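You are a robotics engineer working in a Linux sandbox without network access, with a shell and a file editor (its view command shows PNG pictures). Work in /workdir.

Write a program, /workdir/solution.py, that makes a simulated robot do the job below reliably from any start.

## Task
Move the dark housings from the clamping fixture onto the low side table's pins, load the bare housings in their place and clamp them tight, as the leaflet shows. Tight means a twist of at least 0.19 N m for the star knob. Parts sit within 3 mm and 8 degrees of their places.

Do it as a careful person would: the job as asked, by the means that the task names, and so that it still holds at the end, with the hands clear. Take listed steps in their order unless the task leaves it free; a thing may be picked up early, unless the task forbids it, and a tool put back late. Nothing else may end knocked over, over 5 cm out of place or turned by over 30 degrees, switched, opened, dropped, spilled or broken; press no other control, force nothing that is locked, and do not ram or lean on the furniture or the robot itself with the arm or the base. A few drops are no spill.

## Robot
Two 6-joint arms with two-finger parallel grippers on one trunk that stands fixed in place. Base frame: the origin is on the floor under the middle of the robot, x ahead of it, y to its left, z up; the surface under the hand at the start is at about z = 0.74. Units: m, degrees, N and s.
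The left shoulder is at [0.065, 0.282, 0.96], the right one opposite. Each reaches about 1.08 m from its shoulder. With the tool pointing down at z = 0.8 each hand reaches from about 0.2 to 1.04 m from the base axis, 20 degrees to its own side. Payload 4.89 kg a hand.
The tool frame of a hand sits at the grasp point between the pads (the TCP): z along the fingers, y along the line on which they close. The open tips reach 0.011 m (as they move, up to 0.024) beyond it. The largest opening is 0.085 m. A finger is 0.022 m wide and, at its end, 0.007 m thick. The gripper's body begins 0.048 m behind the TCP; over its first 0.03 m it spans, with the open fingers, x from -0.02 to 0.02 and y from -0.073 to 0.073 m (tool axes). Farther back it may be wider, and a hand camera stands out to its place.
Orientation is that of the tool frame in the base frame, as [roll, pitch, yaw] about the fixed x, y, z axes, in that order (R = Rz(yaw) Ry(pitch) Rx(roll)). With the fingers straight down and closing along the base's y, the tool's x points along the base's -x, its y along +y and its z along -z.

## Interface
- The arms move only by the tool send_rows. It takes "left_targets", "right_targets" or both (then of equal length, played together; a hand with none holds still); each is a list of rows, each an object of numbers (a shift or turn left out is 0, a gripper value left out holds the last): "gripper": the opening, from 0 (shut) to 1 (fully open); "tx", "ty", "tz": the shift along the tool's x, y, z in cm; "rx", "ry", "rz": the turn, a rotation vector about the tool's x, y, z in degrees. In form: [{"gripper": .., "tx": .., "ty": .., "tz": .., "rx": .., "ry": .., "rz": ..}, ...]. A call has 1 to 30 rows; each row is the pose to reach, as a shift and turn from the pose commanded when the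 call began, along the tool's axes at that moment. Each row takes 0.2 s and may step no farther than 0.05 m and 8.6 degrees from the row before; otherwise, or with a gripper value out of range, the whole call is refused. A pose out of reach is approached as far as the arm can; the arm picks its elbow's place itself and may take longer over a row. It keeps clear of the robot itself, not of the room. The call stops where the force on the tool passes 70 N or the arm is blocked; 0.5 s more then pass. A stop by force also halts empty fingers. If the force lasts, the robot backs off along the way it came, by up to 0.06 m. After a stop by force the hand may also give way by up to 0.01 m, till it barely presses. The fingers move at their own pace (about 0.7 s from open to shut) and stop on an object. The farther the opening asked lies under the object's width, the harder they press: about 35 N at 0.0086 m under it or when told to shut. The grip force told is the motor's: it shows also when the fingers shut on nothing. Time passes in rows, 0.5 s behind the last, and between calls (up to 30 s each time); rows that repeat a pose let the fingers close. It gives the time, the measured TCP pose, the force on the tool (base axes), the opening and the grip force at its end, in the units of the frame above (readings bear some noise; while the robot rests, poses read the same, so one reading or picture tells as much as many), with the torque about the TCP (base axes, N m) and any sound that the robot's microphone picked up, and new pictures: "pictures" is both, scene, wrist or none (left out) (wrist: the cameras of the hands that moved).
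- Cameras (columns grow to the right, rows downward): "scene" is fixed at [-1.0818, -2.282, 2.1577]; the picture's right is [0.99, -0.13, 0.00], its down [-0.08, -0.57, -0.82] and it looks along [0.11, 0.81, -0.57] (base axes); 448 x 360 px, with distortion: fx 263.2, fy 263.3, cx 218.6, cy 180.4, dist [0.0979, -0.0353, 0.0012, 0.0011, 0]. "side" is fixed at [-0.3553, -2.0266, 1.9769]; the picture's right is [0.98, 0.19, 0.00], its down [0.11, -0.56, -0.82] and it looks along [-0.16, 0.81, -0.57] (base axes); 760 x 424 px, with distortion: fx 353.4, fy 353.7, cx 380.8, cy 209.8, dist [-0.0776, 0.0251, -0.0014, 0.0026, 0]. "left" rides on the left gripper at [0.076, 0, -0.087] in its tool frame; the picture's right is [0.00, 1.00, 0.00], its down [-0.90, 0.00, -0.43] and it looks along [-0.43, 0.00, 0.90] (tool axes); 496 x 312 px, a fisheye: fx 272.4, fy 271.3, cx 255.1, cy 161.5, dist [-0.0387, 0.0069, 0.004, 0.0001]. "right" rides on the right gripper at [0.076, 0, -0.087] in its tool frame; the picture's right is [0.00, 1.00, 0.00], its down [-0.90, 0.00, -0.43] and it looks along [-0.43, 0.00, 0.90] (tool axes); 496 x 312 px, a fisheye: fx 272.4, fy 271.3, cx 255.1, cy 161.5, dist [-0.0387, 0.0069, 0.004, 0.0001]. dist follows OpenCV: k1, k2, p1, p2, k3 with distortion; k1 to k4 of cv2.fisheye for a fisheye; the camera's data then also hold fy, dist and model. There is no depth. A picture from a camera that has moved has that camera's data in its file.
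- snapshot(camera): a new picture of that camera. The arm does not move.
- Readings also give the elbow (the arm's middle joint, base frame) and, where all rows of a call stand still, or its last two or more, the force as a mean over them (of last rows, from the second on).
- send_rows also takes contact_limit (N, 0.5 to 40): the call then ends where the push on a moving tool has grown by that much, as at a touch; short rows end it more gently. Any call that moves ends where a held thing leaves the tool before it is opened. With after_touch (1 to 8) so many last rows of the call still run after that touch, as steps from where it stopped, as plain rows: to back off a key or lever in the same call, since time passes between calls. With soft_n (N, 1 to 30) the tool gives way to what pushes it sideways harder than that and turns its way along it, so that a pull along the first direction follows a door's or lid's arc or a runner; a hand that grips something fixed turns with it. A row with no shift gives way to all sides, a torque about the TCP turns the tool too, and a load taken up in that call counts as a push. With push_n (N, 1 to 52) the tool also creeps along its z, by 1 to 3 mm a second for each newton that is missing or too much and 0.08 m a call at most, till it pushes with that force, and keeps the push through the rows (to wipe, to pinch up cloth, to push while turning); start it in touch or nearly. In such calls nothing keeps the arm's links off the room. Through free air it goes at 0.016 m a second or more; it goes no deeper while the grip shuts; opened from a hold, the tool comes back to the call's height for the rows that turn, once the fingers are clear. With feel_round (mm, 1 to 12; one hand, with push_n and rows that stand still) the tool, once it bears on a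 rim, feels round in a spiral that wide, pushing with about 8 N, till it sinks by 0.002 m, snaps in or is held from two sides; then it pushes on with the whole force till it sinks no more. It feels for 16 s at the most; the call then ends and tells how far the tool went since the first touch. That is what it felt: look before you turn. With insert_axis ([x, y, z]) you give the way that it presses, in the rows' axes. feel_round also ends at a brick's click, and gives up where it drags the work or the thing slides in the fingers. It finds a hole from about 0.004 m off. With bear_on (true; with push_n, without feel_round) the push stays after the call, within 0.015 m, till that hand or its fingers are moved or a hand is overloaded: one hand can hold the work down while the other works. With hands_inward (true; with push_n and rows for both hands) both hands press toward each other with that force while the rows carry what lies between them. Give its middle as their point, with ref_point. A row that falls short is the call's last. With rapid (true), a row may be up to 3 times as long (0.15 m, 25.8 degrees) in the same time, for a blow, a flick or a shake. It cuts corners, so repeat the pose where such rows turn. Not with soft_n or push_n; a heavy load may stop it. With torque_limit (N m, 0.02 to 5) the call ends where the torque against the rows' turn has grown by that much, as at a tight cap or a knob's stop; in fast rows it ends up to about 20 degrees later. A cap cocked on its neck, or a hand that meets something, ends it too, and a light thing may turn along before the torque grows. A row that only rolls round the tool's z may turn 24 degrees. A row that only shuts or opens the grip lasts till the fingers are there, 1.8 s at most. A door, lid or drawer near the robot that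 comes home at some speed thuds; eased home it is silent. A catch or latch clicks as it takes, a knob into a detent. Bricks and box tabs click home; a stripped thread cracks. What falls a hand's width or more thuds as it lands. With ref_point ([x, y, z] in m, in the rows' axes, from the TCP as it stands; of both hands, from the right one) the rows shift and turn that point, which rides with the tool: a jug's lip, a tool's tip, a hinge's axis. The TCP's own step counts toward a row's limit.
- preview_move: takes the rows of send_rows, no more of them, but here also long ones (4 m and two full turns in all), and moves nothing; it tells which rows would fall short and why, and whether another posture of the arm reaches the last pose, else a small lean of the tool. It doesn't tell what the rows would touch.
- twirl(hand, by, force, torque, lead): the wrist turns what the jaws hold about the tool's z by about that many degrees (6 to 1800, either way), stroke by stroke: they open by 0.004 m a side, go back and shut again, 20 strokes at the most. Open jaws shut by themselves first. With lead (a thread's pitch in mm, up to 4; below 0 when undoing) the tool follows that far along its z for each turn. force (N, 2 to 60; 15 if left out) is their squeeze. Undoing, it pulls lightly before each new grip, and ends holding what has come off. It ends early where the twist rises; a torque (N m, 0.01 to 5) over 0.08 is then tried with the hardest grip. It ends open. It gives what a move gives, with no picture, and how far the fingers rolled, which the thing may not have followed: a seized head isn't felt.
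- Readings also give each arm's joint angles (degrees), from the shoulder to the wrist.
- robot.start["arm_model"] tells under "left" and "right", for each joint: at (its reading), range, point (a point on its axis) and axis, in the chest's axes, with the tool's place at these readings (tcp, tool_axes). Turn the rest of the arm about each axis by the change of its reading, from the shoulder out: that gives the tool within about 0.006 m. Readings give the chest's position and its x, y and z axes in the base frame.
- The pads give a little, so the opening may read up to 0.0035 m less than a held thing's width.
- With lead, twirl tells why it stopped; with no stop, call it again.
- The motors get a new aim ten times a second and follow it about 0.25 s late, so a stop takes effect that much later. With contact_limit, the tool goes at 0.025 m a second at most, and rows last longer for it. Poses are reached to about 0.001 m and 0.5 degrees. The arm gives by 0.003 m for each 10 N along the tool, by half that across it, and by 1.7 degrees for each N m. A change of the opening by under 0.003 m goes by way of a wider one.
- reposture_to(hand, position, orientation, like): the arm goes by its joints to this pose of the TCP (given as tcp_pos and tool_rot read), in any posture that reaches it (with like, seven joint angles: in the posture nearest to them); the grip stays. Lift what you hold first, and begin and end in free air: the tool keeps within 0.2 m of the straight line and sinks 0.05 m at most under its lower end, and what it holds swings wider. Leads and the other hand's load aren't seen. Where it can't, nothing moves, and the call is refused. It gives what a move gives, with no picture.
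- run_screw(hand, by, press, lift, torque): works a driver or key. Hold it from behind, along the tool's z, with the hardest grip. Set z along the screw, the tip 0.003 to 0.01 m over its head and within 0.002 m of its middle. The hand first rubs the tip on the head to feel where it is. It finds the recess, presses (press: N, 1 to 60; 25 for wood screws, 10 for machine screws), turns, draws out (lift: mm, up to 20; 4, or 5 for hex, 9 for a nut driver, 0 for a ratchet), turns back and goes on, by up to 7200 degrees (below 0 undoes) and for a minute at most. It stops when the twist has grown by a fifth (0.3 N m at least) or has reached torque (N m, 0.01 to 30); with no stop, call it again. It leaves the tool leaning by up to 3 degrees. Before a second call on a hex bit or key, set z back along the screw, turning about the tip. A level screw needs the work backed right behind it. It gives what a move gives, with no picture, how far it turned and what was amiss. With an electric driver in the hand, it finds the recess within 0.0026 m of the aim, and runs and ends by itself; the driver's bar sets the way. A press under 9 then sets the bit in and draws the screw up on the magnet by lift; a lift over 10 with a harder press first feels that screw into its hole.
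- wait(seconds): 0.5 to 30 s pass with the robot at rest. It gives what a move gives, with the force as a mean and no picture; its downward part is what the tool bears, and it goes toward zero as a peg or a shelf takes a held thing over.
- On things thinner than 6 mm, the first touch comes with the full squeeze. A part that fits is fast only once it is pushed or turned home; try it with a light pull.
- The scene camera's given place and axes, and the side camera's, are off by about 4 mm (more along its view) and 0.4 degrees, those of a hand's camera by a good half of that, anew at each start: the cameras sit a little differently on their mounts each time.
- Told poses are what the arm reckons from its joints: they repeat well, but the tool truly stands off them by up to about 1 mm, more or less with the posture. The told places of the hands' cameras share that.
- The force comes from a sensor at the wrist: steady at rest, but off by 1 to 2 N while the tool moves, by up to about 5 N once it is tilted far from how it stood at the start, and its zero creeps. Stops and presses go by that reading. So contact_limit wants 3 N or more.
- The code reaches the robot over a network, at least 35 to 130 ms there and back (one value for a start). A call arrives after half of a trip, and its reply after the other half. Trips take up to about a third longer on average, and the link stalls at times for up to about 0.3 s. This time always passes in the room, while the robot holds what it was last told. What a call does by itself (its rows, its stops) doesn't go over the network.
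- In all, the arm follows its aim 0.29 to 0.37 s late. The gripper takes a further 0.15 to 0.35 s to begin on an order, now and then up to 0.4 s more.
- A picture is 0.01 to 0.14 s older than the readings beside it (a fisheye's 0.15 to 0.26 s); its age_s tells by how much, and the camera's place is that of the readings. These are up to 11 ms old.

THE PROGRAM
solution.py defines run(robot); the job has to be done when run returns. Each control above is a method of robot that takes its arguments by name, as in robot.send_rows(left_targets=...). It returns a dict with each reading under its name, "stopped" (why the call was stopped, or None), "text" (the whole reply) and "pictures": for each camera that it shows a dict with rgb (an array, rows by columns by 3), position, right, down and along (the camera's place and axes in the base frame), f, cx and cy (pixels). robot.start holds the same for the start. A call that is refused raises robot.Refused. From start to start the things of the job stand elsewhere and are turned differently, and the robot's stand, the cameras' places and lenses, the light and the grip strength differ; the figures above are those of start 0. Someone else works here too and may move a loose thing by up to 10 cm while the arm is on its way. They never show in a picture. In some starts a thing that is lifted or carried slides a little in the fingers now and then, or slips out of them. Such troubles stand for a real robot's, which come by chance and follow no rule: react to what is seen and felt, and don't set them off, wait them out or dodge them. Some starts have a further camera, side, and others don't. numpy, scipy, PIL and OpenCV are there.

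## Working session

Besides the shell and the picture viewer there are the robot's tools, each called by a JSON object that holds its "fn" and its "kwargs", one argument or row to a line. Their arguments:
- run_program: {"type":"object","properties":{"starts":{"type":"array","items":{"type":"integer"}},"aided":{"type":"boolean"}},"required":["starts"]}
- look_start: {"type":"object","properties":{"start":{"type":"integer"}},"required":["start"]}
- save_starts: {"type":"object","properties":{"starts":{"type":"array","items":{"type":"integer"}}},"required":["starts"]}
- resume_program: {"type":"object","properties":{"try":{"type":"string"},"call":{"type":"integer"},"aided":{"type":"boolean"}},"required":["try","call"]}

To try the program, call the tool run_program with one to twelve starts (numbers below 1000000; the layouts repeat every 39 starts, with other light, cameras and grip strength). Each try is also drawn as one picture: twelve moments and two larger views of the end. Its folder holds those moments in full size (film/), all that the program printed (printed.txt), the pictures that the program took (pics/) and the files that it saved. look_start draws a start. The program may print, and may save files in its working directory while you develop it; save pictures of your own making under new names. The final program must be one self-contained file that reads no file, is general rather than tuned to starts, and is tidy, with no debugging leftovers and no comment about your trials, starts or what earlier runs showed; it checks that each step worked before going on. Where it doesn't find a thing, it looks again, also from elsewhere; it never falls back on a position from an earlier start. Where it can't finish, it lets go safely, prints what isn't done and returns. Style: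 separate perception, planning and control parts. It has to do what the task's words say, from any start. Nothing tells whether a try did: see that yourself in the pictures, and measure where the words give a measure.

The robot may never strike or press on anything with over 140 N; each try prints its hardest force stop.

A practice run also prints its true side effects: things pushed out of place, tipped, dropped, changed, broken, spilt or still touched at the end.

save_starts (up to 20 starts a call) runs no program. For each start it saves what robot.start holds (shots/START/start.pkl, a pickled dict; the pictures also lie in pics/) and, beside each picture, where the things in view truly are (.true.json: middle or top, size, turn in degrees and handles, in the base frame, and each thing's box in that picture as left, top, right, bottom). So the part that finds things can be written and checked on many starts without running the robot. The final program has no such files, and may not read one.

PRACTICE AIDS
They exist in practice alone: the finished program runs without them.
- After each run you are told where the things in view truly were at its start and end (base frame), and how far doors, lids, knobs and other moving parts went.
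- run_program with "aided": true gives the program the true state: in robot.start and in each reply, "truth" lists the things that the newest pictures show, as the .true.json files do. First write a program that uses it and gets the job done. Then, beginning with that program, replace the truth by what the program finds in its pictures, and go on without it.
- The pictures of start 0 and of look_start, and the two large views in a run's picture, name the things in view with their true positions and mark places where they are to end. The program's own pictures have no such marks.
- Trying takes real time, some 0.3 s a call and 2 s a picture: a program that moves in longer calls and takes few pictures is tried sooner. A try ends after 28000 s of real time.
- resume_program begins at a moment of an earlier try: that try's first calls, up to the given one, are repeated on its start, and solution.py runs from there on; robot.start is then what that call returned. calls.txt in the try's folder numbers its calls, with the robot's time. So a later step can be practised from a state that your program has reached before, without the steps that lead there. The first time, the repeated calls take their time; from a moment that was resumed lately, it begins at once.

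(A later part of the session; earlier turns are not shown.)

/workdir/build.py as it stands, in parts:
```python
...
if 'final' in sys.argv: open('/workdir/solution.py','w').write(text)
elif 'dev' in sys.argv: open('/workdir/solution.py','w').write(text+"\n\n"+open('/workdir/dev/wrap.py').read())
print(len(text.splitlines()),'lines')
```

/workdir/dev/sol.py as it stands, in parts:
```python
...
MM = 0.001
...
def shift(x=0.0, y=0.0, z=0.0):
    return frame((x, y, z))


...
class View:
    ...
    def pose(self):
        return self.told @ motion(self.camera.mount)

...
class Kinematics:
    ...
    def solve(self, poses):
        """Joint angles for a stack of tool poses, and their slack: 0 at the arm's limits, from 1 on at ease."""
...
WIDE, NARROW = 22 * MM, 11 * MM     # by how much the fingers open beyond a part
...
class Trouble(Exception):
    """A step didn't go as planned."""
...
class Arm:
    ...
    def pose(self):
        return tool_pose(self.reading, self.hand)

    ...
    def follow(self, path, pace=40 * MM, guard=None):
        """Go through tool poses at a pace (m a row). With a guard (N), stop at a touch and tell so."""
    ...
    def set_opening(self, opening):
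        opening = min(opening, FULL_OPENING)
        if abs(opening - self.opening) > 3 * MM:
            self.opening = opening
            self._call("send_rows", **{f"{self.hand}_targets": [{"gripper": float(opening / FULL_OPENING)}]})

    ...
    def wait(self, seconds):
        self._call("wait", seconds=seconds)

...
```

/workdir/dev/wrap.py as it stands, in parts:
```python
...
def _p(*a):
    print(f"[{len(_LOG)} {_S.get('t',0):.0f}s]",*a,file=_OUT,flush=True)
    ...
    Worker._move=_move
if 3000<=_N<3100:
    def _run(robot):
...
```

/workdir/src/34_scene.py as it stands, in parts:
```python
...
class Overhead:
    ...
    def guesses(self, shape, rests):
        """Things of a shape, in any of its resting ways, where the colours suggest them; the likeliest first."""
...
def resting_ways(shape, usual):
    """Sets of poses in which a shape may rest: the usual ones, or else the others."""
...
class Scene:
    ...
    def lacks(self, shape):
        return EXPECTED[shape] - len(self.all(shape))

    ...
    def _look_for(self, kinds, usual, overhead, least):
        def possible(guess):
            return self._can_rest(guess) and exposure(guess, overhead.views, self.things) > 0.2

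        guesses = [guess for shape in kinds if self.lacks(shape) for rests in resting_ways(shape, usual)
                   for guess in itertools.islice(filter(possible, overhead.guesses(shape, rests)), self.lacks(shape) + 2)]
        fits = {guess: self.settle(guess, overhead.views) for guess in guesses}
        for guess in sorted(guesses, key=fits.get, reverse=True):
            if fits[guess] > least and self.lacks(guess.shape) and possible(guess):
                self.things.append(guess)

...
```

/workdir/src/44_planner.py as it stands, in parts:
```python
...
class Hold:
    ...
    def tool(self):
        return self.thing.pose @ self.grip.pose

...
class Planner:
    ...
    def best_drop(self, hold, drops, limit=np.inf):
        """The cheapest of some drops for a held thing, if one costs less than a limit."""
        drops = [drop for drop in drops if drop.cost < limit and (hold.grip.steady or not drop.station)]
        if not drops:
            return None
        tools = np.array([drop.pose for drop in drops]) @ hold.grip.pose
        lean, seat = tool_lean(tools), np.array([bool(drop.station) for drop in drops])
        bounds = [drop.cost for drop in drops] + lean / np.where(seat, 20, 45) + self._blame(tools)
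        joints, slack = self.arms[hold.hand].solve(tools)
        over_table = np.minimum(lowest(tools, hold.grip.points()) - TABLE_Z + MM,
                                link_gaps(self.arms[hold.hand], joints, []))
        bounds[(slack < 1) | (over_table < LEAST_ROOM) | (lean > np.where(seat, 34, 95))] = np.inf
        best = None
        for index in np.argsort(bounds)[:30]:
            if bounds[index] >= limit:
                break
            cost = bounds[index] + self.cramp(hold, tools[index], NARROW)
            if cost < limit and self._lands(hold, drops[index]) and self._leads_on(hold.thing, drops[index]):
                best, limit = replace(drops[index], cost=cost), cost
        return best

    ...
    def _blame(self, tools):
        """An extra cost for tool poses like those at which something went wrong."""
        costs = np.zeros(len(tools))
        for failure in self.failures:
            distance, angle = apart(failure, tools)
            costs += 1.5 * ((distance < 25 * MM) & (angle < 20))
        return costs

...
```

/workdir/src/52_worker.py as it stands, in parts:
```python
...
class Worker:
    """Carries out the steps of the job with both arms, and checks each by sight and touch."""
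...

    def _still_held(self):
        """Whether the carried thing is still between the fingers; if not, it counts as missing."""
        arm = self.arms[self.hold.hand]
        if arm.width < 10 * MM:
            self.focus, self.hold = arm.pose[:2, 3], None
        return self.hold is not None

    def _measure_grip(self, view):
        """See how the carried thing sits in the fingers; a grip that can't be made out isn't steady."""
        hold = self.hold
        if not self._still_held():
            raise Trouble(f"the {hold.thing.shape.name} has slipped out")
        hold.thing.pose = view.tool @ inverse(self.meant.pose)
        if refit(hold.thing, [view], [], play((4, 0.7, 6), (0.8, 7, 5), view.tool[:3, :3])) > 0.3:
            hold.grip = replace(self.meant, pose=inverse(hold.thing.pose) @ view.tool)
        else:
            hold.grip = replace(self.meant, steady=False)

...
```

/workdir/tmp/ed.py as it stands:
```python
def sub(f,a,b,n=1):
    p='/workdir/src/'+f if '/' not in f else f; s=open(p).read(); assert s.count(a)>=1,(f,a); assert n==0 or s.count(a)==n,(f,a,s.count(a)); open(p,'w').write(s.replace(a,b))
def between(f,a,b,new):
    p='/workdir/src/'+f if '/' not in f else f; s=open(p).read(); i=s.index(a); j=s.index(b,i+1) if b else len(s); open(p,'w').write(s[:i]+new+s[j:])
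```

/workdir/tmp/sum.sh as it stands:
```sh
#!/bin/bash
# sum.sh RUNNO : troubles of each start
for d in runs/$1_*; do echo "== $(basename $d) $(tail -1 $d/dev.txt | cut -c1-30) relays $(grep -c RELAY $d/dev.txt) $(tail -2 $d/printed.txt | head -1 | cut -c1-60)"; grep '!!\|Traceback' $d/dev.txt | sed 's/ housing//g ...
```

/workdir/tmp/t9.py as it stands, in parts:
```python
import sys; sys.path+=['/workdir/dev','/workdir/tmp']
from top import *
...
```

```bash
cd /workdir; cat > tmp/e30.py <<'EOF'
import sys; sys.path.append('/workdir/tmp')
from ed import *
between('52_worker.py','    def _still_held(self):','    def _measure_grip(','''    def _still_held(self):
        """Whether the carried thing is still between the fingers.

        If not, it counts as missing, and fingers that have shut on a pin instead are drawn off it.
        """
        arm = self.arms[self.hold.hand]
        if arm.width > 15 * MM:
            return True
        self.focus, self.hold = arm.pose[:2, 3], None
        if arm.width > 2 * MM:
            arm.set_opening(arm.width + NARROW)
            arm.follow([arm.pose @ shift(z=-40 * MM)], 10 * MM)
        return False

''')
sub('44_planner.py','''        bounds = [drop.cost for drop in drops] + lean / np.where(seat, 20, 45) + self._blame(tools)
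        joints, slack = self.arms[hold.hand].solve(tools)
''','''        joints, slack = self.arms[hold.hand].solve(tools)
        swing = np.abs(joints - self.arms[hold.hand].solve(hold.tool[None])[0]).max(axis=1)
        bounds = [drop.cost for drop in drops] + lean / np.where(seat, 20, 45) + swing / 10 + self._blame(tools)
''')
sub('34_scene.py','''        guesses = [guess for shape in kinds if self.lacks(shape) for rests in resting_ways(shape, usual)
                   for guess in itertools.islice(filter(possible, overhead.guesses(shape, rests)), self.lacks(shape) + 2)]
''','''        guesses = []
        for shape in filter(self.lacks, kinds):
            for rests in resting_ways(shape, usual):
                guesses += itertools.islice(filter(possible, overhead.guesses(shape, rests)), self.lacks(shape) + 2)
''')
sub('/workdir/dev/wrap.py','if 3000<=_N<3100:','''if 5000<=_N<5100:
    _R=np.random.default_rng(_N); _left={'spider':1,'star knob':1}; _ph=Worker._press_home
    def _press(w,goal,lead):
        h=w.hold; a=w.arms[h.hand]
        if _left.get(h.thing.shape.name):
            _left[h.thing.shape.name]=0
            a.follow([shift(*_R.normal(0,.001,2),(lead+.007)*_R.uniform(.7,1))@goal],.005,8)
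            a.set_opening(a.width+8*MM); a.set_opening(0.); a.wait(1); _p('DROPPED',h.thing.shape.name,a.pose[:3,3].round(3),a.width)
            raise Trouble('dropped')
        return _ph(w,goal,lead)
    Worker._press_home=_press
if 3000<=_N<3100:''')
EOF
python3 tmp/e30.py; python3 build.py dev; awk 'length>120{print FILENAME": "FNR}' src/*.py; (timeout 560 python3 tmp/t9.py $(seq 0 2 38) > tmp/p0.txt &  timeout 560 python3 tmp/t9.py $(seq 1 2 38) > tmp/p1.txt; wait); grep -h -E "moves|STUCK|NOR" tmp/p0.txt tmp/p1.txt | cut -c1-200
```

```text
1861 linesTraceback (most recent call last):
Traceback (most recent call last):
  File "/workdir/tmp/t9.py", line 40, in <module>
    for s in [a for a in sys.argv[1:] if a[0]!='-']: sim(scene_of(s),s,'-v' in sys.argv)
                                                         ~~~~~~~~^^^
  File "/workdir/tmp/top.py", line 5, in scene_of
    T,m,tab=pickle.load(open(f'/workdir/tmp/scene{s}.pkl','rb'))
                        ~~~~^^^^^^^^^^^^^^^^^^^^^^^^^^^^^^^^^^^
FileNotFoundError: [Errno 2] No such file or directory: '/workdir/tmp/scene1.pkl'
  File "/workdir/tmp/t9.py", line 40, in <module>
    for s in [a for a in sys.argv[1:] if a[0]!='-']: sim(scene_of(s),s,'-v' in sys.argv)
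                                                         ~~~~~~~~^^^
  File "/workdir/tmp/top.py", line 5, in scene_of
    T,m,tab=pickle.load(open(f'/workdir/tmp/scene{s}.pkl','rb'))
                        ~~~~^^^^^^^^^^^^^^^^^^^^^^^^^^^^^^^^^^^
FileNotFoundError: [Errno 2] No such file or directory: '/workdir/tmp/scene0.pkl'
```

```bash
cd /workdir; ls tmp/scene*.pkl; L=$(ls tmp/scene*.pkl | sed 's/[^0-9]//g'); A=$(echo "$L" | awk 'NR%2'); B=$(echo "$L" | awk 'NR%2==0'); (timeout 560 python3 tmp/t9.py $A > tmp/p0.txt &  timeout 560 python3 tmp/t9.py $B > tmp/p1.txt; wait); grep -h -E "moves|STUCK|NOR" tmp/p0.txt tmp/p1.txt | cut -c1-200
```

```text
tmp/scene1015.pkl
tmp/scene1016.pkl
tmp/scene1017.pkl
tmp/scene1021.pkl
tmp/scene1022.pkl
tmp/scene1029.pkl
tmp/scene1030.pkl
tmp/scene1033.pkl
tmp/scene1035.pkl
tmp/scene1037.pkl
tmp/scene1044.pkl
tmp/scene1048.pkl
tmp/scene22.pkl
tmp/scene24.pkl
tmp/scene4.pkl
tmp/scene5.pkl
1015 10 moves 11s
1017 11 moves 9s
1022 11 moves 9s
1030 10 moves 10s
1035 9 moves 7s
    STUCK dark housing ['dark housing  (0.4745 -0.1228 0.7665) yaw   73.7 lean 91.4']
1044 11 moves 9s
22 13 moves 11s
4 12 moves 11s
1016 10 moves 16s
1021 10 moves 12s
1029 13 moves 11s
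1033 11 moves 9s
1037 14 moves 11s
1048 10 moves 9s
24 12 moves 10s
5 12 moves 8s
```

```bash
cd /workdir; python3 tmp/t9.py -v 1035; cat tmp/top.py | head -40; python3 tmp/top.py 1035
```

```text
1035 9 moves 8s
    dark housing  (0.7582 -0.1412 0.7820) yaw -103.8 lean  0.0 right yaw-0 tilt0 z53 sp22 lean0->0 cost 0.1 seat aside 0  1.6s
    dark housing  (0.5125 -0.4198 0.7820) yaw  -43.8 lean  0.0 right yaw30 tilt0 z53 sp22 lean0->0 cost 1.3 seat aside 12  1.0s
    dark housing  (0.7820 -0.3690 0.7820) yaw  -92.4 lean  0.0 right yaw-45 tilt0 z53 sp22 lean0->0 cost 2.9 seat aside 0  1.3s
    STUCK dark housing ['dark housing  (0.4745 -0.1228 0.7665) yaw   73.7 lean 91.4']
    bare housing  (0.4966 -0.0345 0.7820) yaw  -11.2 lean  0.0 right yaw-0 tilt0 z53 sp22 lean0->0 cost 0.1 seat aside 0  1.5s
    bare housing  (0.7450  0.0161 0.7820) yaw   33.2 lean  0.0 right yaw-0 tilt0 z53 sp22 lean0->0 cost 0.1 seat aside 0  0.3s
    bare housing  (0.5759  0.0514 0.7820) yaw   -1.3 lean  0.0 right yaw-0 tilt0 z53 sp22 lean0->0 cost 0.4 seat aside 0  0.3s
    bare housing  (0.7762  0.2117 0.7820) yaw  177.4 lean  0.0 left yaw180 tilt0 z53 sp22 lean0->0 cost 0.4 seat aside 0  0.2s
    spider        (0.5629  0.2200 0.7500) yaw   -0.0 lean  0.0 right yaw-90 tilt0 z24 sp22 lean0->0 cost 0.1 seat aside 0  0.2s
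    star knob     (0.4727 -0.6793 0.7500) yaw   21.7 lean  0.0 right yaw-90 tilt0 z26 sp22 lean0->0 cost 0.5 seat aside 0  0.8s
import sys; sys.path+=['/workdir/dev']
from dbg import *
BY={s.name:s for s in EXPECTED}
def scene_of(s):
    T,m,tab=pickle.load(open(f'/workdir/tmp/scene{s}.pkl','rb'))
    S=Scene(); S.things=[Thing(BY[n],p) for n,p in T]; S.table=tab; return S
def top(S,label='',extra=()):
    im=np.full((400,600,3),255,np.uint8)
    f=lambda p:np.c_[(0.6-p[:,1])*400,(1.25-p[:,0])*400].astype(np.int32)
    cv2.fillPoly(im,[f(S.table)],(170,220,170))
    col={'dark housing':(0,0,0),'bare housing':(150,150,150),'spider':(40,120,255),'star knob':(0,0,200),'fixture':(200,120,200),'side table':(255,90,0),'leaflet':(100,200,200)}
    for t in S.things:
        for u in f(carry(t.pose,t.shape.skin)): cv2.circle(im,tuple(map(int,u)),1,col[t.shape.name],-1)
        if t.shape in HOUSINGS:
            u=f(carry(t.pose,np.array([[.023,0,.077]])))[0]; cv2.circle(im,tuple(map(int,u)),3,(0,255,255),-1)
    for P,c in extra:
        for u in f(P): cv2.circle(im,tuple(map(int,u)),0,c,-1)
    cv2.putText(im,label,(5,20),0,.7,(0,0,255),2)
    return im
if __name__=='__main__':
    ims=[top(scene_of(s),s) for s in sys.argv[1:]]
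    while len(ims)%3: ims.append(ims[0]*0)
    cv2.imwrite('/workdir/tmp/a.png',np.vstack([np.hstack(ims[i:i+3]) for i in range(0,len(ims),3)]))
```

{"fn": "run_program", "kwargs": {
  "starts": [4030,4031,4032,4033,4034,4035,4036,4037,4038,4039,4040,4041],
  "aided": true
}}

```text
start 4030: the program ran to its end; ended at 852 s after 315 calls; force stops 0; side effects: none; picture: runs/022_start4030/film.png
truly, at the start (base frame, m): small bare housing middle [0.824, -0.02, 0.782], turned -33.0 degrees; small dark housing middle [0.531, -0.26, 0.782], turned -11.0 degrees; small bare housing middle [0.742, 0.127, 0.782], turned 36.0 degrees; small dark housing middle [0.657, -0.028, 0.782], turned 132.0 degrees; small bare housing middle [0.599, 0.151, 0.782], turned 124.0 degrees; small dark housing middle [0.549, -0.064, 0.782], turned -112.0 degrees; small bare housing middle [0.813, -0.234, 0.782], turned 86.0 degrees; small dark housing middle [0.539, -0.374, 0.782], turned 169.0 degrees; clamp spider middle [0.779, 0.301, 0.75], turned 20.0 degrees; star knob middle [0.776, -0.673, 0.75], turned -47.0 degrees
truly, at the end (base frame, m): small bare housing middle [0.725, -0.252, 0.808], turned -90.0 degrees; small dark housing middle [0.647, -0.543, 0.851], turned -90.0 degrees; small bare housing middle [0.625, -0.252, 0.808], turned -90.0 degrees; small dark housing middle [0.647, -0.425, 0.851], turned -90.0 degrees; small bare housing middle [0.625, -0.148, 0.808], turned 90.0 degrees; small dark housing middle [0.743, -0.425, 0.851], turned -90.0 degrees; small bare housing middle [0.725, -0.148, 0.808], turned 90.0 degrees; small dark housing middle [0.743, -0.543, 0.851], turned -90.0 degrees; clamp spider middle [0.675, -0.2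, 0.86], turned 0.0 degrees; star knob middle [0.675, -0.2, 0.88], turned 30.0 degrees
Done: all parts are seated, and the star knob has borne a twist of 0.38 N m.
cpu 50s

start 4031: the program ran to its end; ended at 908 s after 320 calls; force stops 0; side effects: none; picture: runs/022_start4031/film.png
truly, at the start (base frame, m): small bare housing middle [0.87, 0.253, 0.782], turned 179.0 degrees; small dark housing middle [0.549, -0.36, 0.782], turned -117.0 degrees; small bare housing middle [0.596, 0.146, 0.782], turned 170.0 degrees; small dark housing middle [0.863, -0.166, 0.782], turned -77.0 degrees; small bare housing middle [0.748, 0.089, 0.782], turned 101.0 degrees; small dark housing middle [0.546, -0.09, 0.788], turned -93.0 degrees; small bare housing middle [0.527, 0.023, 0.782], turned -21.0 degrees; small dark housing middle [0.542, -0.253, 0.79], turned 5.0 degrees; clamp spider middle [0.683, 0.316, 0.75], turned -56.0 degrees; star knob middle [0.622, -0.6, 0.75], turned 162.0 degrees
truly, at the end (base frame, m): small bare housing middle [0.625, -0.098, 0.808], turned 90.0 degrees; small dark housing middle [0.743, -0.375, 0.851], turned -90.0 degrees; small bare housing middle [0.625, -0.202, 0.808], turned -90.0 degrees; small dark housing middle [0.743, -0.493, 0.851], turned -90.0 degrees; small bare housing middle [0.725, -0.098, 0.808], turned 90.0 degrees; small dark housing middle [0.647, -0.493, 0.851], turned -90.0 degrees; small bare housing middle [0.725, -0.202, 0.808], turned -90.0 degrees; small dark housing middle [0.647, -0.375, 0.851], turned -90.0 degrees; clamp spider middle [0.675, -0.15, 0.86], turned -90.0 degrees; star knob middle [0.675, -0.15, 0.88], turned -170.0 degrees
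Done: all parts are seated, and the star knob has borne a twist of 0.38 N m.
cpu 60s

start 4032: the program ran to its end; ended at 1131 s after 461 calls; force stops 0; side effects: none; picture: runs/022_start4032/film.png
truly, at the start (base frame, m): small bare housing middle [0.573, 0.012, 0.782], turned 95.0 degrees; small dark housing middle [0.82, -0.038, 0.782], turned 157.0 degrees; small bare housing middle [0.951, 0.015, 0.782], turned -66.0 degrees; small dark housing middle [0.817, -0.347, 0.766], turned 88.0 degrees; small bare housing middle [0.682, -0.018, 0.782], turned 99.0 degrees; small dark housing middle [0.549, -0.47, 0.782], turned -114.0 degrees; small bare housing middle [0.821, -0.178, 0.782], turned -147.0 degrees; small dark housing middle [0.548, -0.279, 0.79], turned 0.0 degrees; clamp spider middle [0.818, 0.189, 0.75], turned -82.0 degrees; star knob middle [0.846, -0.693, 0.75], turned -28.0 degrees
truly, at the end (base frame, m): small bare housing middle [0.625, -0.198, 0.808], turned 90.0 degrees; small dark housing middle [0.743, -0.475, 0.851], turned -90.0 degrees; small bare housing middle [0.625, -0.302, 0.808], turned -90.0 degrees; small dark housing middle [0.743, -0.593, 0.851], turned -90.0 degrees; small bare housing middle [0.725, -0.198, 0.808], turned 90.0 degrees; small dark housing middle [0.647, -0.475, 0.851], turned -90.0 degrees; small bare housing middle [0.725, -0.302, 0.808], turned -90.0 degrees; small dark housing middle [0.647, -0.593, 0.851], turned -90.0 degrees; clamp spider middle [0.675, -0.25, 0.86], turned -90.0 degrees; star knob middle [0.675, -0.25, 0.88], turned 40.0 degrees
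Trouble: the left hand didn't get through: stopped in row 11 (left hand): the held thing left the tool; the commanded pose is now the measured one.
Trouble: the right hand didn't get through: stopped in row 3 (right hand): the held thing left the tool; the commanded pose is now the measured one.
Done: all parts are seated, and the star knob has borne a twist of 0.38 N m.
cpu 64s

start 4033: the program ran to its end; ended at 851 s after 332 calls; force stops 0; side effects: none; picture: runs/022_start4033/film.png
truly, at the start (base frame, m): small bare housing middle [0.742, -0.032, 0.782], turned -94.0 degrees; small dark housing middle [0.474, 0.069, 0.782], turned 72.0 degrees; small bare housing middle [0.787, 0.137, 0.782], turned -69.0 degrees; small dark housing middle [0.44, -0.182, 0.782], turned -109.0 degrees; small bare housing middle [0.666, 0.111, 0.782], turned 9.0 degrees; small dark housing middle [0.525, -0.048, 0.808], turned 90.0 degrees; small bare housing middle [0.449, 0.202, 0.782], turned -101.0 degrees; small dark housing middle [0.564, -0.209, 0.796], turned -87.0 degrees; clamp spider middle [0.733, 0.298, 0.75], turned 28.0 degrees; star knob middle [0.746, -0.34, 0.75], turned -38.0 degrees; leaflet middle [0.904, -0.167, 0.873], turned -92.0 degrees
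truly, at the end (base frame, m): small bare housing middle [0.625, -0.152, 0.808], turned -90.0 degrees; small dark housing middle [0.547, -0.443, 0.851], turned -90.0 degrees; small bare housing middle [0.525, -0.048, 0.808], turned 90.0 degrees; small dark housing middle [0.643, -0.325, 0.851], turned -90.0 degrees; small bare housing middle [0.525, -0.152, 0.808], turned -90.0 degrees; small dark housing middle [0.547, -0.325, 0.851], turned -90.0 degrees; small bare housing middle [0.625, -0.048, 0.808], turned 90.0 degrees; small dark housing middle [0.643, -0.443, 0.851], turned -90.0 degrees; clamp spider middle [0.575, -0.1, 0.86], turned 0.0 degrees; star knob middle [0.575, -0.1, 0.88], turned -20.0 degrees
Done: all parts are seated, and the star knob has borne a twist of 0.38 N m.
cpu 54s

start 4034: the program ran to its end; ended at 970 s after 346 calls; force stops 0; side effects: none; picture: runs/022_start4034/film.png
truly, at the start (base frame, m): small bare housing middle [0.771, -0.062, 0.782], turned 12.0 degrees; small dark housing middle [0.777, -0.241, 0.782], turned 2.0 degrees; small bare housing middle [0.749, 0.181, 0.782], turned -165.0 degrees; small dark housing middle [0.781, -0.469, 0.782], turned -139.0 degrees; small bare housing middle [0.576, -0.078, 0.782], turned 175.0 degrees; small dark housing middle [0.482, -0.197, 0.782], turned 13.0 degrees; small bare housing middle [0.618, 0.032, 0.782], turned -173.0 degrees; small dark housing middle [0.761, -0.386, 0.788], turned -3.0 degrees; clamp spider middle [0.517, 0.178, 0.75], turned 142.0 degrees; star knob middle [0.674, -0.681, 0.75], turned 170.0 degrees
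truly, at the end (base frame, m): small bare housing middle [0.575, -0.302, 0.808], turned -90.0 degrees; small dark housing middle [0.597, -0.593, 0.851], turned -90.0 degrees; small bare housing middle [0.575, -0.198, 0.808], turned 90.0 degrees; small dark housing middle [0.693, -0.475, 0.851], turned -90.0 degrees; small bare housing middle [0.675, -0.198, 0.808], turned 90.0 degrees; small dark housing middle [0.597, -0.475, 0.851], turned -90.0 degrees; small bare housing middle [0.675, -0.302, 0.808], turned -90.0 degrees; small dark housing middle [0.693, -0.593, 0.851], turned -90.0 degrees; clamp spider middle [0.625, -0.25, 0.86], turned 90.0 degrees; star knob middle [0.625, -0.25, 0.88], turned -120.0 degrees
Done: all parts are seated, and the star knob has borne a twist of 0.38 N m.
cpu 69s

start 4035: the program ran to its end; ended at 940 s after 352 calls; force stops 0; side effects: none; picture: runs/022_start4035/film.png
truly, at the start (base frame, m): small bare housing middle [0.89, 0.031, 0.782], turned 16.0 degrees; small dark housing middle [0.604, -0.365, 0.782], turned -165.0 degrees; small bare housing middle [0.836, 0.166, 0.782], turned 176.0 degrees; small dark housing middle [0.889, -0.287, 0.782], turned -66.0 degrees; small bare housing middle [0.866, -0.116, 0.782], turned -45.0 degrees; small dark housing middle [0.581, -0.229, 0.782], turned 165.0 degrees; small bare housing middle [0.567, 0.009, 0.782], turned -147.0 degrees; small dark housing middle [0.723, -0.25, 0.796], turned -156.0 degrees; clamp spider middle [0.638, 0.216, 0.75], turned -6.0 degrees; star knob middle [0.597, -0.66, 0.75], turned -133.0 degrees
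truly, at the end (base frame, m): small bare housing middle [0.675, -0.202, 0.808], turned -90.0 degrees; small dark housing middle [0.697, -0.375, 0.851], turned -90.0 degrees; small bare housing middle [0.675, -0.098, 0.808], turned 90.0 degrees; small dark housing middle [0.697, -0.493, 0.851], turned -90.0 degrees; small bare housing middle [0.775, -0.202, 0.808], turned -89.0 degrees; small dark housing middle [0.793, -0.493, 0.851], turned -90.0 degrees; small bare housing middle [0.775, -0.098, 0.808], turned 90.0 degrees; small dark housing middle [0.793, -0.375, 0.851], turned -90.0 degrees; clamp spider middle [0.725, -0.15, 0.86], turned 0.0 degrees; star knob middle [0.725, -0.15, 0.88], turned -90.0 degrees
Trouble: the right hand didn't get through: stopped in row 3 (right hand): the held thing left the tool; the commanded pose is now the measured one.
Done: all parts are seated, and the star knob has borne a twist of 0.38 N m.
cpu 53s

start 4036: the program ran to its end; ended at 1013 s after 385 calls; force stops 0; side effects: none; picture: runs/022_start4036/film.png
truly, at the start (base frame, m): small bare housing middle [0.784, 0.034, 0.782], turned -18.0 degrees; small dark housing middle [0.725, -0.098, 0.808], turned 90.0 degrees; small bare housing middle [0.496, 0.253, 0.782], turned 75.0 degrees; small dark housing middle [0.823, -0.283, 0.782], turned 161.0 degrees; small bare housing middle [0.496, -0.005, 0.782], turned -36.0 degrees; small dark housing middle [0.849, -0.097, 0.782], turned -179.0 degrees; small bare housing middle [0.654, 0.133, 0.782], turned -39.0 degrees; small dark housing middle [0.519, -0.31, 0.766], turned -79.0 degrees; clamp spider middle [0.753, 0.295, 0.75], turned -46.0 degrees; star knob middle [0.504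, -0.574, 0.75], turned 63.0 degrees
truly, at the end (base frame, m): small bare housing middle [0.725, -0.098, 0.808], turned 90.0 degrees; small dark housing middle [0.647, -0.493, 0.851], turned -90.0 degrees; small bare housing middle [0.625, -0.098, 0.808], turned 90.0 degrees; small dark housing middle [0.647, -0.375, 0.851], turned -90.0 degrees; small bare housing middle [0.625, -0.202, 0.808], turned -91.0 degrees; small dark housing middle [0.743, -0.375, 0.851], turned -90.0 degrees; small bare housing middle [0.725, -0.202, 0.808], turned -90.0 degrees; small dark housing middle [0.743, -0.493, 0.851], turned -90.0 degrees; clamp spider middle [0.675, -0.15, 0.86], turned -90.0 degrees; star knob middle [0.675, -0.15, 0.88], turned 100.0 degrees
Trouble: the left hand didn't get through: stopped in row 5 (left hand): the held thing left the tool; the commanded pose is now the measured one.
Trouble: the star knob isn't where it was expected.
Done: all parts are seated, and the star knob has borne a twist of 0.38 N m.
cpu 60s

start 4037: the program ran to its end; ended at 855 s after 311 calls; force stops 0; side effects: none; picture: runs/022_start4037/film.png
truly, at the start (base frame, m): small bare housing middle [0.484, 0.04, 0.782], turned 61.0 degrees; small dark housing middle [0.728, -0.193, 0.782], turned 130.0 degrees; small bare housing middle [0.801, 0.148, 0.782], turned 161.0 degrees; small dark housing middle [0.707, -0.05, 0.79], turned -178.0 degrees; small bare housing middle [0.408, -0.089, 0.782], turned -47.0 degrees; small dark housing middle [0.44, -0.188, 0.79], turned -179.0 degrees; small bare housing middle [0.671, 0.132, 0.782], turned 45.0 degrees; small dark housing middle [0.447, -0.355, 0.782], turned 107.0 degrees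; clamp spider middle [0.67, 0.327, 0.75], turned 178.0 degrees; star knob middle [0.488, -0.671, 0.75], turned -45.0 degrees; leaflet middle [0.915, -0.212, 0.873], turned -91.0 degrees
truly, at the end (base frame, m): small bare housing middle [0.525, -0.098, 0.808], turned 90.0 degrees; small dark housing middle [0.643, -0.375, 0.851], turned -90.0 degrees; small bare housing middle [0.525, -0.202, 0.808], turned -89.0 degrees; small dark housing middle [0.643, -0.493, 0.851], turned -90.0 degrees; small bare housing middle [0.625, -0.202, 0.808], turned -90.0 degrees; small dark housing middle [0.547, -0.493, 0.851], turned -90.0 degrees; small bare housing middle [0.625, -0.098, 0.808], turned 90.0 degrees; small dark housing middle [0.547, -0.375, 0.851], turned -90.0 degrees; clamp spider middle [0.575, -0.15, 0.86], turned 180.0 degrees; star knob middle [0.575, -0.15, 0.88], turned -40.0 degrees
Done: all parts are seated, and the star knob has borne a twist of 0.38 N m.
cpu 54s

start 4038: the program ran to its end; ended at 1022 s after 381 calls; force stops 0; side effects: none; picture: runs/022_start4038/film.png
truly, at the start (base frame, m): small bare housing middle [0.745, 0.017, 0.782], turned 33.0 degrees; small dark housing middle [0.758, -0.14, 0.782], turned -104.0 degrees; small bare housing middle [0.777, 0.212, 0.782], turned 178.0 degrees; small dark housing middle [0.781, -0.368, 0.782], turned -91.0 degrees; small bare housing middle [0.496, -0.033, 0.782], turned -11.0 degrees; small dark housing middle [0.473, -0.122, 0.766], turned 74.0 degrees; small bare housing middle [0.576, 0.052, 0.782], turned -1.0 degrees; small dark housing middle [0.511, -0.418, 0.782], turned -44.0 degrees; clamp spider middle [0.563, 0.221, 0.75], turned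 90.0 degrees; star knob middle [0.472, -0.678, 0.75], turned 112.0 degrees
truly, at the end (base frame, m): small bare housing middle [0.575, -0.148, 0.808], turned 90.0 degrees; small dark housing middle [0.693, -0.425, 0.851], turned -90.0 degrees; small bare housing middle [0.675, -0.148, 0.808], turned 90.0 degrees; small dark housing middle [0.693, -0.543, 0.851], turned -90.0 degrees; small bare housing middle [0.675, -0.252, 0.808], turned -90.0 degrees; small dark housing middle [0.597, -0.425, 0.851], turned -90.0 degrees; small bare housing middle [0.575, -0.252, 0.808], turned -90.0 degrees; small dark housing middle [0.597, -0.543, 0.851], turned -90.0 degrees; clamp spider middle [0.625, -0.2, 0.86], turned 91.0 degrees; star knob middle [0.625, -0.2, 0.88], turned 160.0 degrees
Trouble: the dark housing isn't where it was expected.
Done: all parts are seated, and the star knob has borne a twist of 0.38 N m.
cpu 73s

start 4039: the program ran to its end; ended at 1259 s after 477 calls; force stops 0; side effects: none; picture: runs/022_start4039/film.png
truly, at the start (base frame, m): small bare housing middle [0.433, -0.188, 0.782], turned 149.0 degrees; small dark housing middle [0.708, -0.174, 0.788], turned 151.0 degrees; small bare housing middle [0.784, -0.038, 0.782], turned 15.0 degrees; small dark housing middle [0.451, -0.476, 0.782], turned 94.0 degrees; small bare housing middle [0.569, -0.098, 0.782], turned 49.0 degrees; small dark housing middle [0.737, -0.368, 0.766], turned 93.0 degrees; small bare housing middle [0.741, 0.128, 0.782], turned 88.0 degrees; small dark housing middle [0.418, -0.308, 0.766], turned 89.0 degrees; clamp spider middle [0.563, 0.156, 0.75], turned 104.0 degrees; star knob middle [0.737, -0.485, 0.75],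 turned 87.0 degrees
truly, at the end (base frame, m): small bare housing middle [0.625, -0.247, 0.808], turned 90.0 degrees; small dark housing middle [0.644, -0.525, 0.851], turned -90.0 degrees; small bare housing middle [0.525, -0.352, 0.808], turned -90.0 degrees; small dark housing middle [0.548, -0.643, 0.851], turned -90.0 degrees; small bare housing middle [0.525, -0.248, 0.808], turned 90.0 degrees; small dark housing middle [0.643, -0.643, 0.851], turned -89.0 degrees; small bare housing middle [0.625, -0.352, 0.808], turned -90.0 degrees; small dark housing middle [0.547, -0.525, 0.851], turned -90.0 degrees; clamp spider middle [0.575, -0.3, 0.86], turned 90.0 degrees; star knob middle [0.575, -0.3, 0.88], turned 80.0 degrees
Trouble: the dark housing isn't where it was expected.
Trouble: the right hand didn't get through: stopped in row 5 (right hand): the held thing left the tool; the commanded pose is now the measured one.
Done: all parts are seated, and the star knob has borne a twist of 0.38 N m.
cpu 91s

start 4040: the program ran to its end; ended at 1212 s after 457 calls; force stops 0; side effects: none; picture: runs/022_start4040/film.png
truly, at the start (base frame, m): small bare housing middle [0.608, 0.025, 0.782], turned 17.0 degrees; small dark housing middle [0.769, -0.083, 0.782], turned -95.0 degrees; small bare housing middle [0.782, 0.036, 0.782], turned 79.0 degrees; small dark housing middle [0.57, -0.399, 0.766], turned 88.0 degrees; small bare housing middle [0.889, -0.204, 0.782], turned -85.0 degrees; small dark housing middle [0.872, -0.365, 0.766], turned -89.0 degrees; small bare housing middle [0.568, -0.158, 0.782], turned -126.0 degrees; small dark housing middle [0.878, -0.508, 0.782], turned 119.0 degrees; clamp spider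 middle [0.836, 0.204, 0.75], turned -36.0 degrees; star knob middle [0.759, -0.763, 0.75], turned 4.0 degrees
truly, at the end (base frame, m): small bare housing middle [0.675, -0.352, 0.808], turned -90.0 degrees; small dark housing middle [0.793, -0.525, 0.851], turned -90.0 degrees; small bare housing middle [0.775, -0.248, 0.808], turned 89.0 degrees; small dark housing middle [0.697, -0.643, 0.851], turned -90.0 degrees; small bare housing middle [0.775, -0.352, 0.808], turned -90.0 degrees; small dark housing middle [0.697, -0.525, 0.851], turned -90.0 degrees; small bare housing middle [0.675, -0.248, 0.808], turned 90.0 degrees; small dark housing middle [0.793, -0.643, 0.851], turned -90.0 degrees; clamp spider middle [0.725, -0.3, 0.86], turned 0.0 degrees; star knob middle [0.725, -0.3, 0.88], turned 70.0 degrees
Trouble: the dark housing isn't where it was expected.
Trouble: the right hand didn't get through: stopped in row 12 (right hand): the held thing left the tool; the commanded pose is now the measured one.
Done: all parts are seated, and the star knob has borne a twist of 0.38 N m.
cpu 70s

start 4041: the program ran to its end; ended at 1505 s after 645 calls; force stops 0; side effects: none; picture: runs/022_start4041/film.png
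truly, at the start (base frame, m): small bare housing middle [0.625, -0.073, 0.782], turned -31.0 degrees; small dark housing middle [0.73, -0.302, 0.782], turned -69.0 degrees; small bare housing middle [0.865, 0.008, 0.782], turned -108.0 degrees; small dark housing middle [0.566, -0.341, 0.796], turned 77.0 degrees; small bare housing middle [0.442, -0.096, 0.782], turned -179.0 degrees; small dark housing middle [0.42, -0.269, 0.766], turned -55.0 degrees; small bare housing middle [0.548, 0.031, 0.782], turned -13.0 degrees; small dark housing middle [0.419, -0.391, 0.766], turned -49.0 degrees; clamp spider middle [0.729, 0.089, 0.75], turned -68.0 degrees; star knob middle [0.626, -0.73, 0.75], turned -100.0 degrees
truly, at the end (base frame, m): small bare housing middle [0.525, -0.302, 0.808], turned -90.0 degrees; small dark housing middle [0.643, -0.475, 0.851], turned -90.0 degrees; small bare housing middle [0.525, -0.198, 0.808], turned 90.0 degrees; small dark housing middle [0.547, -0.593, 0.851], turned -90.0 degrees; small bare housing middle [0.625, -0.198, 0.808], turned 90.0 degrees; small dark housing middle [0.547, -0.475, 0.851], turned -90.0 degrees; small bare housing middle [0.625, -0.302, 0.808], turned -90.0 degrees; small dark housing middle [0.643, -0.593, 0.851], turned -90.0 degrees; clamp spider middle [0.575, -0.25, 0.86], turned -90.0 degrees; star knob middle [0.575, -0.25, 0.88], turned -90.0 degrees
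Trouble: the right hand didn't get through: stopped in row 11 (right hand): the held thing left the tool; the commanded pose is now the measured one.
Trouble: the right hand didn't get through: stopped in row 8 (right hand): the held thing left the tool; the commanded pose is now the measured one.
Trouble: the right hand didn't get through: stopped in row 5 (right hand): the held thing left the tool; the commanded pose is now the measured one.
Trouble: there is no room to grip the dark housing.
Trouble: the right hand didn't get through: stopped in row 6 (right hand): the held thing left the tool; the commanded pose is now the measured one.
Trouble: the right hand didn't get through: stopped in row 4 (right hand): the held thing left the tool; the commanded pose is now the measured one.
Trouble: the right hand didn't get through: stopped in row 10 (right hand): the held thing left the tool; the commanded pose is now the measured one.
Trouble: the star knob isn't where it was expected.
Trouble: there is no room to grip the star knob.
Trouble: the star knob is out of reach.
Trouble: the star knob is out of reach.
Trouble: the star knob is out of reach.
Trouble: the star knob is out of reach.
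Trouble: the star knob is out of reach.
Not done: tighten the star knob.
cpu 113s
```

```bash
cd /workdir; bash tmp/sum.sh 022 | cut -c1-170; grep -E "PICK|!!|RELAY|SEAT|LOOKED|stop sto" runs/022_start4041/dev.txt | cut -c1-200
```

```text
== 022_start4030 [316 852s] END relays 0 Done: all parts are seated, and the star knob has borne a tw
== 022_start4031 [321 908s] END relays 0 Done: all parts are seated, and the star knob has borne a tw
== 022_start4032 [462 1131s] END relays 4 Done: all parts are seated, and the star knob has borne a tw
[338 703s] !! pick the left hand didn't get through: stopped in row 11 (left hand): the held thing left the tool
[412 854s] !! _move the right hand didn't get through: stopped in row 3 (right hand): the held thing left the tool
== 022_start4033 [333 851s] END relays 0 Done: all parts are seated, and the star knob has borne a tw
== 022_start4034 [347 970s] END relays 1 Done: all parts are seated, and the star knob has borne a tw
== 022_start4035 [353 940s] END relays 0 Done: all parts are seated, and the star knob has borne a tw
[269 584s] !! _move the right hand didn't get through: stopped in row 3 (right hand): the held thing left the tool
== 022_start4036 [386 1013s] END relays 1 Done: all parts are seated, and the star knob has borne a tw
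[290 623s] !! _move the left hand didn't get through: stopped in row 5 (left hand): the held thing left the tool
[334 722s] !! _confirm the star knob isn't where it was expected
== 022_start4037 [312 855s] END relays 0 Done: all parts are seated, and the star knob has borne a tw
== 022_start4038 [382 1022s] END relays 2 Done: all parts are seated, and the star knob has borne a tw
[56 140s] !! _confirm the dark isn't where it was expected
== 022_start4039 [478 1259s] END relays 3 Done: all parts are seated, and the star knob has borne a tw
[110 267s] !! _confirm the dark isn't where it was expected
[397 920s] !! pick the right hand didn't get through: stopped in row 5 (right hand): the held thing left the tool
== 022_start4040 [458 1212s] END relays 4 Done: all parts are seated, and the star knob has borne a tw
[108 264s] !! _confirm the dark isn't where it was expected
[383 865s] !! _move the right hand didn't get through: stopped in row 12 (right hand): the held thing left the tool
== 022_start4041 [646 1505s] END relays 2 Not done: tighten the star knob.
[91 228s] !! _move the right hand didn't get through: stopped in row 11 (right hand): the held thing left the tool
[175 423s] !! _move the right hand didn't get through: stopped in row 8 (right hand): the held thing left the tool
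[201 488s] !! _move the right hand didn't get through: stopped in row 5 (right hand): the held thing left the tool
[210 511s] !! _move the right hand didn't get through: it fell short
[217 527s] !! pick there is no room to grip the dark
[439 1021s] !! _move the right hand didn't get through: stopped in row 6 (right hand): the held thing left the tool
[487 1128s] !! _move the right hand didn't get through: stopped in row 4 (right hand): the held thing left the tool
[515 1198s] !! _move the right hand didn't get through: stopped in row 10 (right hand): the held thing left the tool
[23 50s] PICK right dark housing (0.7287 -0.3013 0.7820) yaw -69.0 lean 0.0 yaw-0.0 tilt0.0 at[-2.  0. 53.] sp22
[39 114s]  SEAT [ 0.6419 -0.4742  0.809 ] station [ 0.5938 -0.5311]
[44 124s]   stop stopped in row 13 (right hand): the force on the tool changed by as mu [0.643, -0.4731, 0.8616] F [0.5, -1.0, -1.1] T [-0.16, 0.07, 0.01]
[49 132s] PICK right dark housing (0.5655 -0.3401 0.7949) yaw 77.3 lean 0.0 yaw-0.0 tilt0.0 at[-2.  0. 61.] sp22
[65 170s]  SEAT [ 0.5466 -0.5922  0.809 ] station [ 0.5946 -0.5312]
[70 181s]   stop stopped in row 13 (right hand): the force on the tool changed by as mu [0.5468, -0.5914, 0.8709] F [0.0, -0.5, -1.6] T [-0.05, 0.0, 0.03]
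[75 189s] PICK right dark housing (0.4185 -0.3902 0.7663) yaw -49.5 lean 90.6 yaw105.0 tilt75.0 at[-0.5  5.6 44.1] sp22
[91 228s]   stop stopped in row 11 (right hand): the held thing left the tool; the comm [0.2893, -0.5595, 0.9333] F [1.0, 0.7, -1.1] T [0.07, 0.08, 0.08]
[91 228s] !! _move the right hand didn't get through: stopped in row 11 (right hand): the held thing left the tool; the commanded pose is now the measured one
[103 260s] LOOKED [ 0.29 -0.56] missing []
[103 260s] PICK left dark housing (0.4195 -0.2681 0.7662) yaw -54.9 lean 90.7 yaw120.0 tilt75.0 at[-1.7  3.2 44.1] sp22
[121 308s]  RELAY [0.3801 0.12   0.74  ] lean 0
[124 316s]   stop stopped in row 14 (left hand): the force on the tool changed by as muc [0.3837, 0.1245, 0.7847] F [-3.2, 2.0, -3.2] T [-0.1, -0.15, 0.5]
[129 324s] PICK right dark housing (0.3806 0.1212 0.7820) yaw -61.1 lean 0.0 yaw-45.0 tilt0.0 at[ 3.3 -5.  53. ] sp22
[149 370s]  SEAT [ 0.5464 -0.4744  0.809 ] station [ 0.5944 -0.5314]
[154 380s]   stop stopped in row 13 (right hand): the force on the tool changed by as mu [0.5425, -0.4783, 0.862] F [0.3, -0.1, -2.6] T [-0.01, 0.06, 0.01]
[159 389s] PICK right dark housing (0.3894 -0.4086 0.7672) yaw 60.5 lean 93.4 yaw-60.0 tilt75.0 at[-1.7  3.2 44.1] sp22
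[175 423s]   stop stopped in row 8 (right hand): the held thing left the tool; the comma [0.4053, -0.5695, 0.9093] F [-0.2, -0.3, -0.3] T [0.02, 0.01, -0.02]
[175 423s] !! _move the right hand didn't get through: stopped in row 8 (right hand): the held thing left the tool; the commanded pose is now the measured one
[187 453s] LOOKED [ 0.41 -0.57] missing []
[187 453s] PICK right dark housing (0.2278 -0.5896 0.7673) yaw -155.8 lean 92.2 yaw60.0 tilt45.0 at[-0.7 -1.4 47.7] sp22
[201 488s]   stop stopped in row 5 (right hand): the held thing left the tool; the comma [0.2314, -0.5947, 0.9442] F [-0.4, -0.5, -1.3] T [0.09, 0.05, -0.09]
[201 488s] !! _move the right hand didn't get through: stopped in row 5 (right hand): the held thing left the tool; the commanded pose is now the measured one
[210 511s] !! _move the right hand didn't get through: it fell short
[210 511s] LOOKED [ 0.23 -0.59] missing []
[210 511s] PICK right dark housing (0.2817 -0.4793 0.7683) yaw -133.4 lean 88.4 yaw60.0 tilt45.0 at[ 2.2  3.5 42. ] sp22
[217 527s] !! pick there is no room to grip the dark housing
[229 559s] LOOKED [ 0.28 -0.48] missing ['dark housing']
[251 614s] PICK right dark housing (0.2824 -0.4803 0.7669) yaw -133.6 lean 90.0 yaw60.0 tilt45.0 at[-0.7 -1.4 47.7] sp22
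[269 661s]  RELAY [ 0.38   -0.6599  0.74  ] lean 0
[272 668s]   stop stopped in row 14 (right hand): the force on the tool changed by as mu [0.3782, -0.6627, 0.7873] F [3.1, 1.6, -4.5] T [-0.11, 0.09, 0.01]
[277 677s] PICK right dark housing (0.3792 -0.6597 0.7820) yaw -30.8 lean 0.0 yaw135.0 tilt0.0 at[ 3.3 -5.  53. ] sp22
[293 711s]  SEAT [ 0.642  -0.5922  0.809 ] station [ 0.594  -0.5313]
[298 721s]   stop stopped in row 13 (right hand): the force on the tool changed by as mu [0.6393, -0.5963, 0.8628] F [0.3, -0.1, -1.1] T [-0.11, 0.05, 0.03]
[311 748s] LOOKED [ 0.59 -0.53] missing []
[311 748s] PICK right bare housing (0.6247 -0.0718 0.7820) yaw -30.7 lean 0.0 yaw180.0 tilt0.0 at[-2.  0. 53.] sp22
[327 789s]  SEAT [ 0.524  -0.3011  0.766 ] station [ 0.5741 -0.2491]
[332 799s]   stop stopped in row 13 (right hand): the force on the tool changed by as mu [0.525, -0.2996, 0.8186] F [0.7, 0.2, -2.2] T [0.01, -0.04, 0.01]
[337 807s] PICK right bare housing (0.4416 -0.0948 0.7820) yaw -178.7 lean 0.0 yaw-0.0 tilt0.0 at[-2.  0. 53.] sp22
[353 841s]  SEAT [ 0.6241 -0.1967  0.766 ] station [ 0.5741 -0.2487]
[358 851s]   stop stopped in row 13 (right hand): the force on the tool changed by as mu [0.6252, -0.2, 0.8191] F [0.0, 0.2, -2.6] T [-0.03, -0.03, 0.02]
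[363 860s] PICK right bare housing (0.5476 0.0318 0.7820) yaw -12.4 lean 0.0 yaw180.0 tilt0.0 at[-2.  0. 53.] sp22
[377 890s]  SEAT [ 0.6244 -0.3006  0.766 ] station [ 0.5744 -0.2487]
[382 900s]   stop stopped in row 13 (right hand): the force on the tool changed by as mu [0.6251, -0.299, 0.8184] F [0.2, 0.0, -2.3] T [-0.03, 0.09, 0.04]
[387 909s] PICK right bare housing (0.8638 0.0085 0.7820) yaw -107.9 lean 0.0 yaw180.0 tilt15.0 at[-2.  0. 53.] sp22
[404 946s]  SEAT [ 0.5242 -0.1967  0.766 ] station [ 0.5742 -0.2487]
[409 957s]   stop stopped in row 13 (right hand): the force on the tool changed by as mu [0.5246, -0.2013, 0.8188] F [0.1, -0.6, -2.9] T [0.06, -0.03, 0.03]
[424 990s] LOOKED [ 0.57 -0.25] missing []
[424 990s] PICK right spider (0.7285 0.0887 0.7500) yaw 21.5 lean 0.0 yaw-0.0 tilt0.0 at[-0.   0.  23.5] sp22
[439 1021s]   stop stopped in row 6 (right hand): the held thing left the tool; the comma [0.7229, -0.013, 0.923] F [1.6, 1.7, -1.7] T [-0.16, 0.17, 0.01]
[439 1021s] !! _move the right hand didn't get through: stopped in row 6 (right hand): the held thing left the tool; the commanded pose is now the measured one
[451 1049s] LOOKED [ 0.72 -0.01] missing []
[451 1049s] PICK right spider (0.7315 0.0052 0.7500) yaw 3.9 lean 0.0 yaw-0.0 tilt0.0 at[-0.   0.  23.5] sp22
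[465 1080s]  SEAT [ 0.5747 -0.2492  0.85  ] station [ 0.5747 -0.2492]
[471 1092s]   stop stopped in row 12 (right hand): the force on the tool changed by as mu [0.5751, -0.2508, 0.8732] F [0.6, -0.3, -0.8] T [0.04, 0.06, 0.01]
[474 1097s] PICK right star knob (0.6254 -0.7285 0.7500) yaw 50.6 lean 0.0 yaw30.0 tilt0.0 at[-0. -0. 26.] sp22
[487 1128s]   stop stopped in row 4 (right hand): the held thing left the tool; the comma [0.6695, -0.7526, 0.902] F [-0.1, 0.0, -0.2] T [-0.01, -0.01, -0.01]
[487 1128s] !! _move the right hand didn't get through: stopped in row 4 (right hand): the held thing left the tool; the commanded pose is now the measured one
[499 1159s] LOOKED [ 0.67 -0.75] missing []
[499 1159s] PICK right star knob (0.4902 -0.7473 0.7500) yaw -17.3 lean 0.0 yaw-90.0 tilt0.0 at[ 0.  0. 26.] sp22
[515 1198s]   stop stopped in row 10 (right hand): the held thing left the tool; the comm [0.4786, -0.4864, 0.9376] F [-0.7, -0.3, 0.0] T [0.03, -0.08, 0.0]
[515 1198s] !! _move the right hand didn't get through: stopped in row 10 (right hand): the held thing left the tool; the commanded pose is now the measured one
[527 1229s] LOOKED [ 0.48 -0.49] missing []
[527 1229s] PICK right star knob (0.4403 -0.6044 0.7500) yaw 3.6 lean 0.0 yaw-30.0 tilt0.0 at[-0.  0. 26.] sp22
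[543 1265s]  SEAT [ 0.5748 -0.2488  0.878 ] station [ 0.5748 -0.2488]
[550 1277s]   stop stopped in row 8 (right hand): the force on the tool changed by as muc [0.5707, -0.248, 0.9089] F [0.4, 0.6, -0.9] T [-0.09, 0.13, -0.03]
[554 1283s]   stop stopped in row 7 (right hand): the force on the tool changed by as muc [0.5714, -0.2486, 0.9103] F [0.2, 0.2, 0.7] T [-0.02, 0.04, 0.0]
[560 1292s]   stop stopped in row 8 (right hand): the force on the tool changed by as muc [0.5729, -0.2488, 0.9102] F [0.1, 0.1, 1.0] T [0.0, 0.12, 0.01]
[575 1320s] !! _confirm the star knob isn't where it was expected
[587 1350s] LOOKED [ 0.57 -0.25] missing []
[593 1362s] !! tighten there is no room to grip the star knob
[605 1393s] LOOKED [ 0.57 -0.25] missing []
[605 1393s] !! advance the star knob is out of reach
[615 1420s] LOOKED [ 0.57 -0.25] missing []
[615 1420s] !! advance the star knob is out of reach
[625 1447s] LOOKED [ 0.57 -0.25] missing []
[625 1447s] !! advance the star knob is out of reach
[635 1473s] LOOKED [ 0.57 -0.25] missing []
[635 1473s] !! advance the star knob is out of reach
[645 1500s] LOOKED [ 0.57 -0.25] missing []
[645 1500s] !! advance the star knob is out of reach
```

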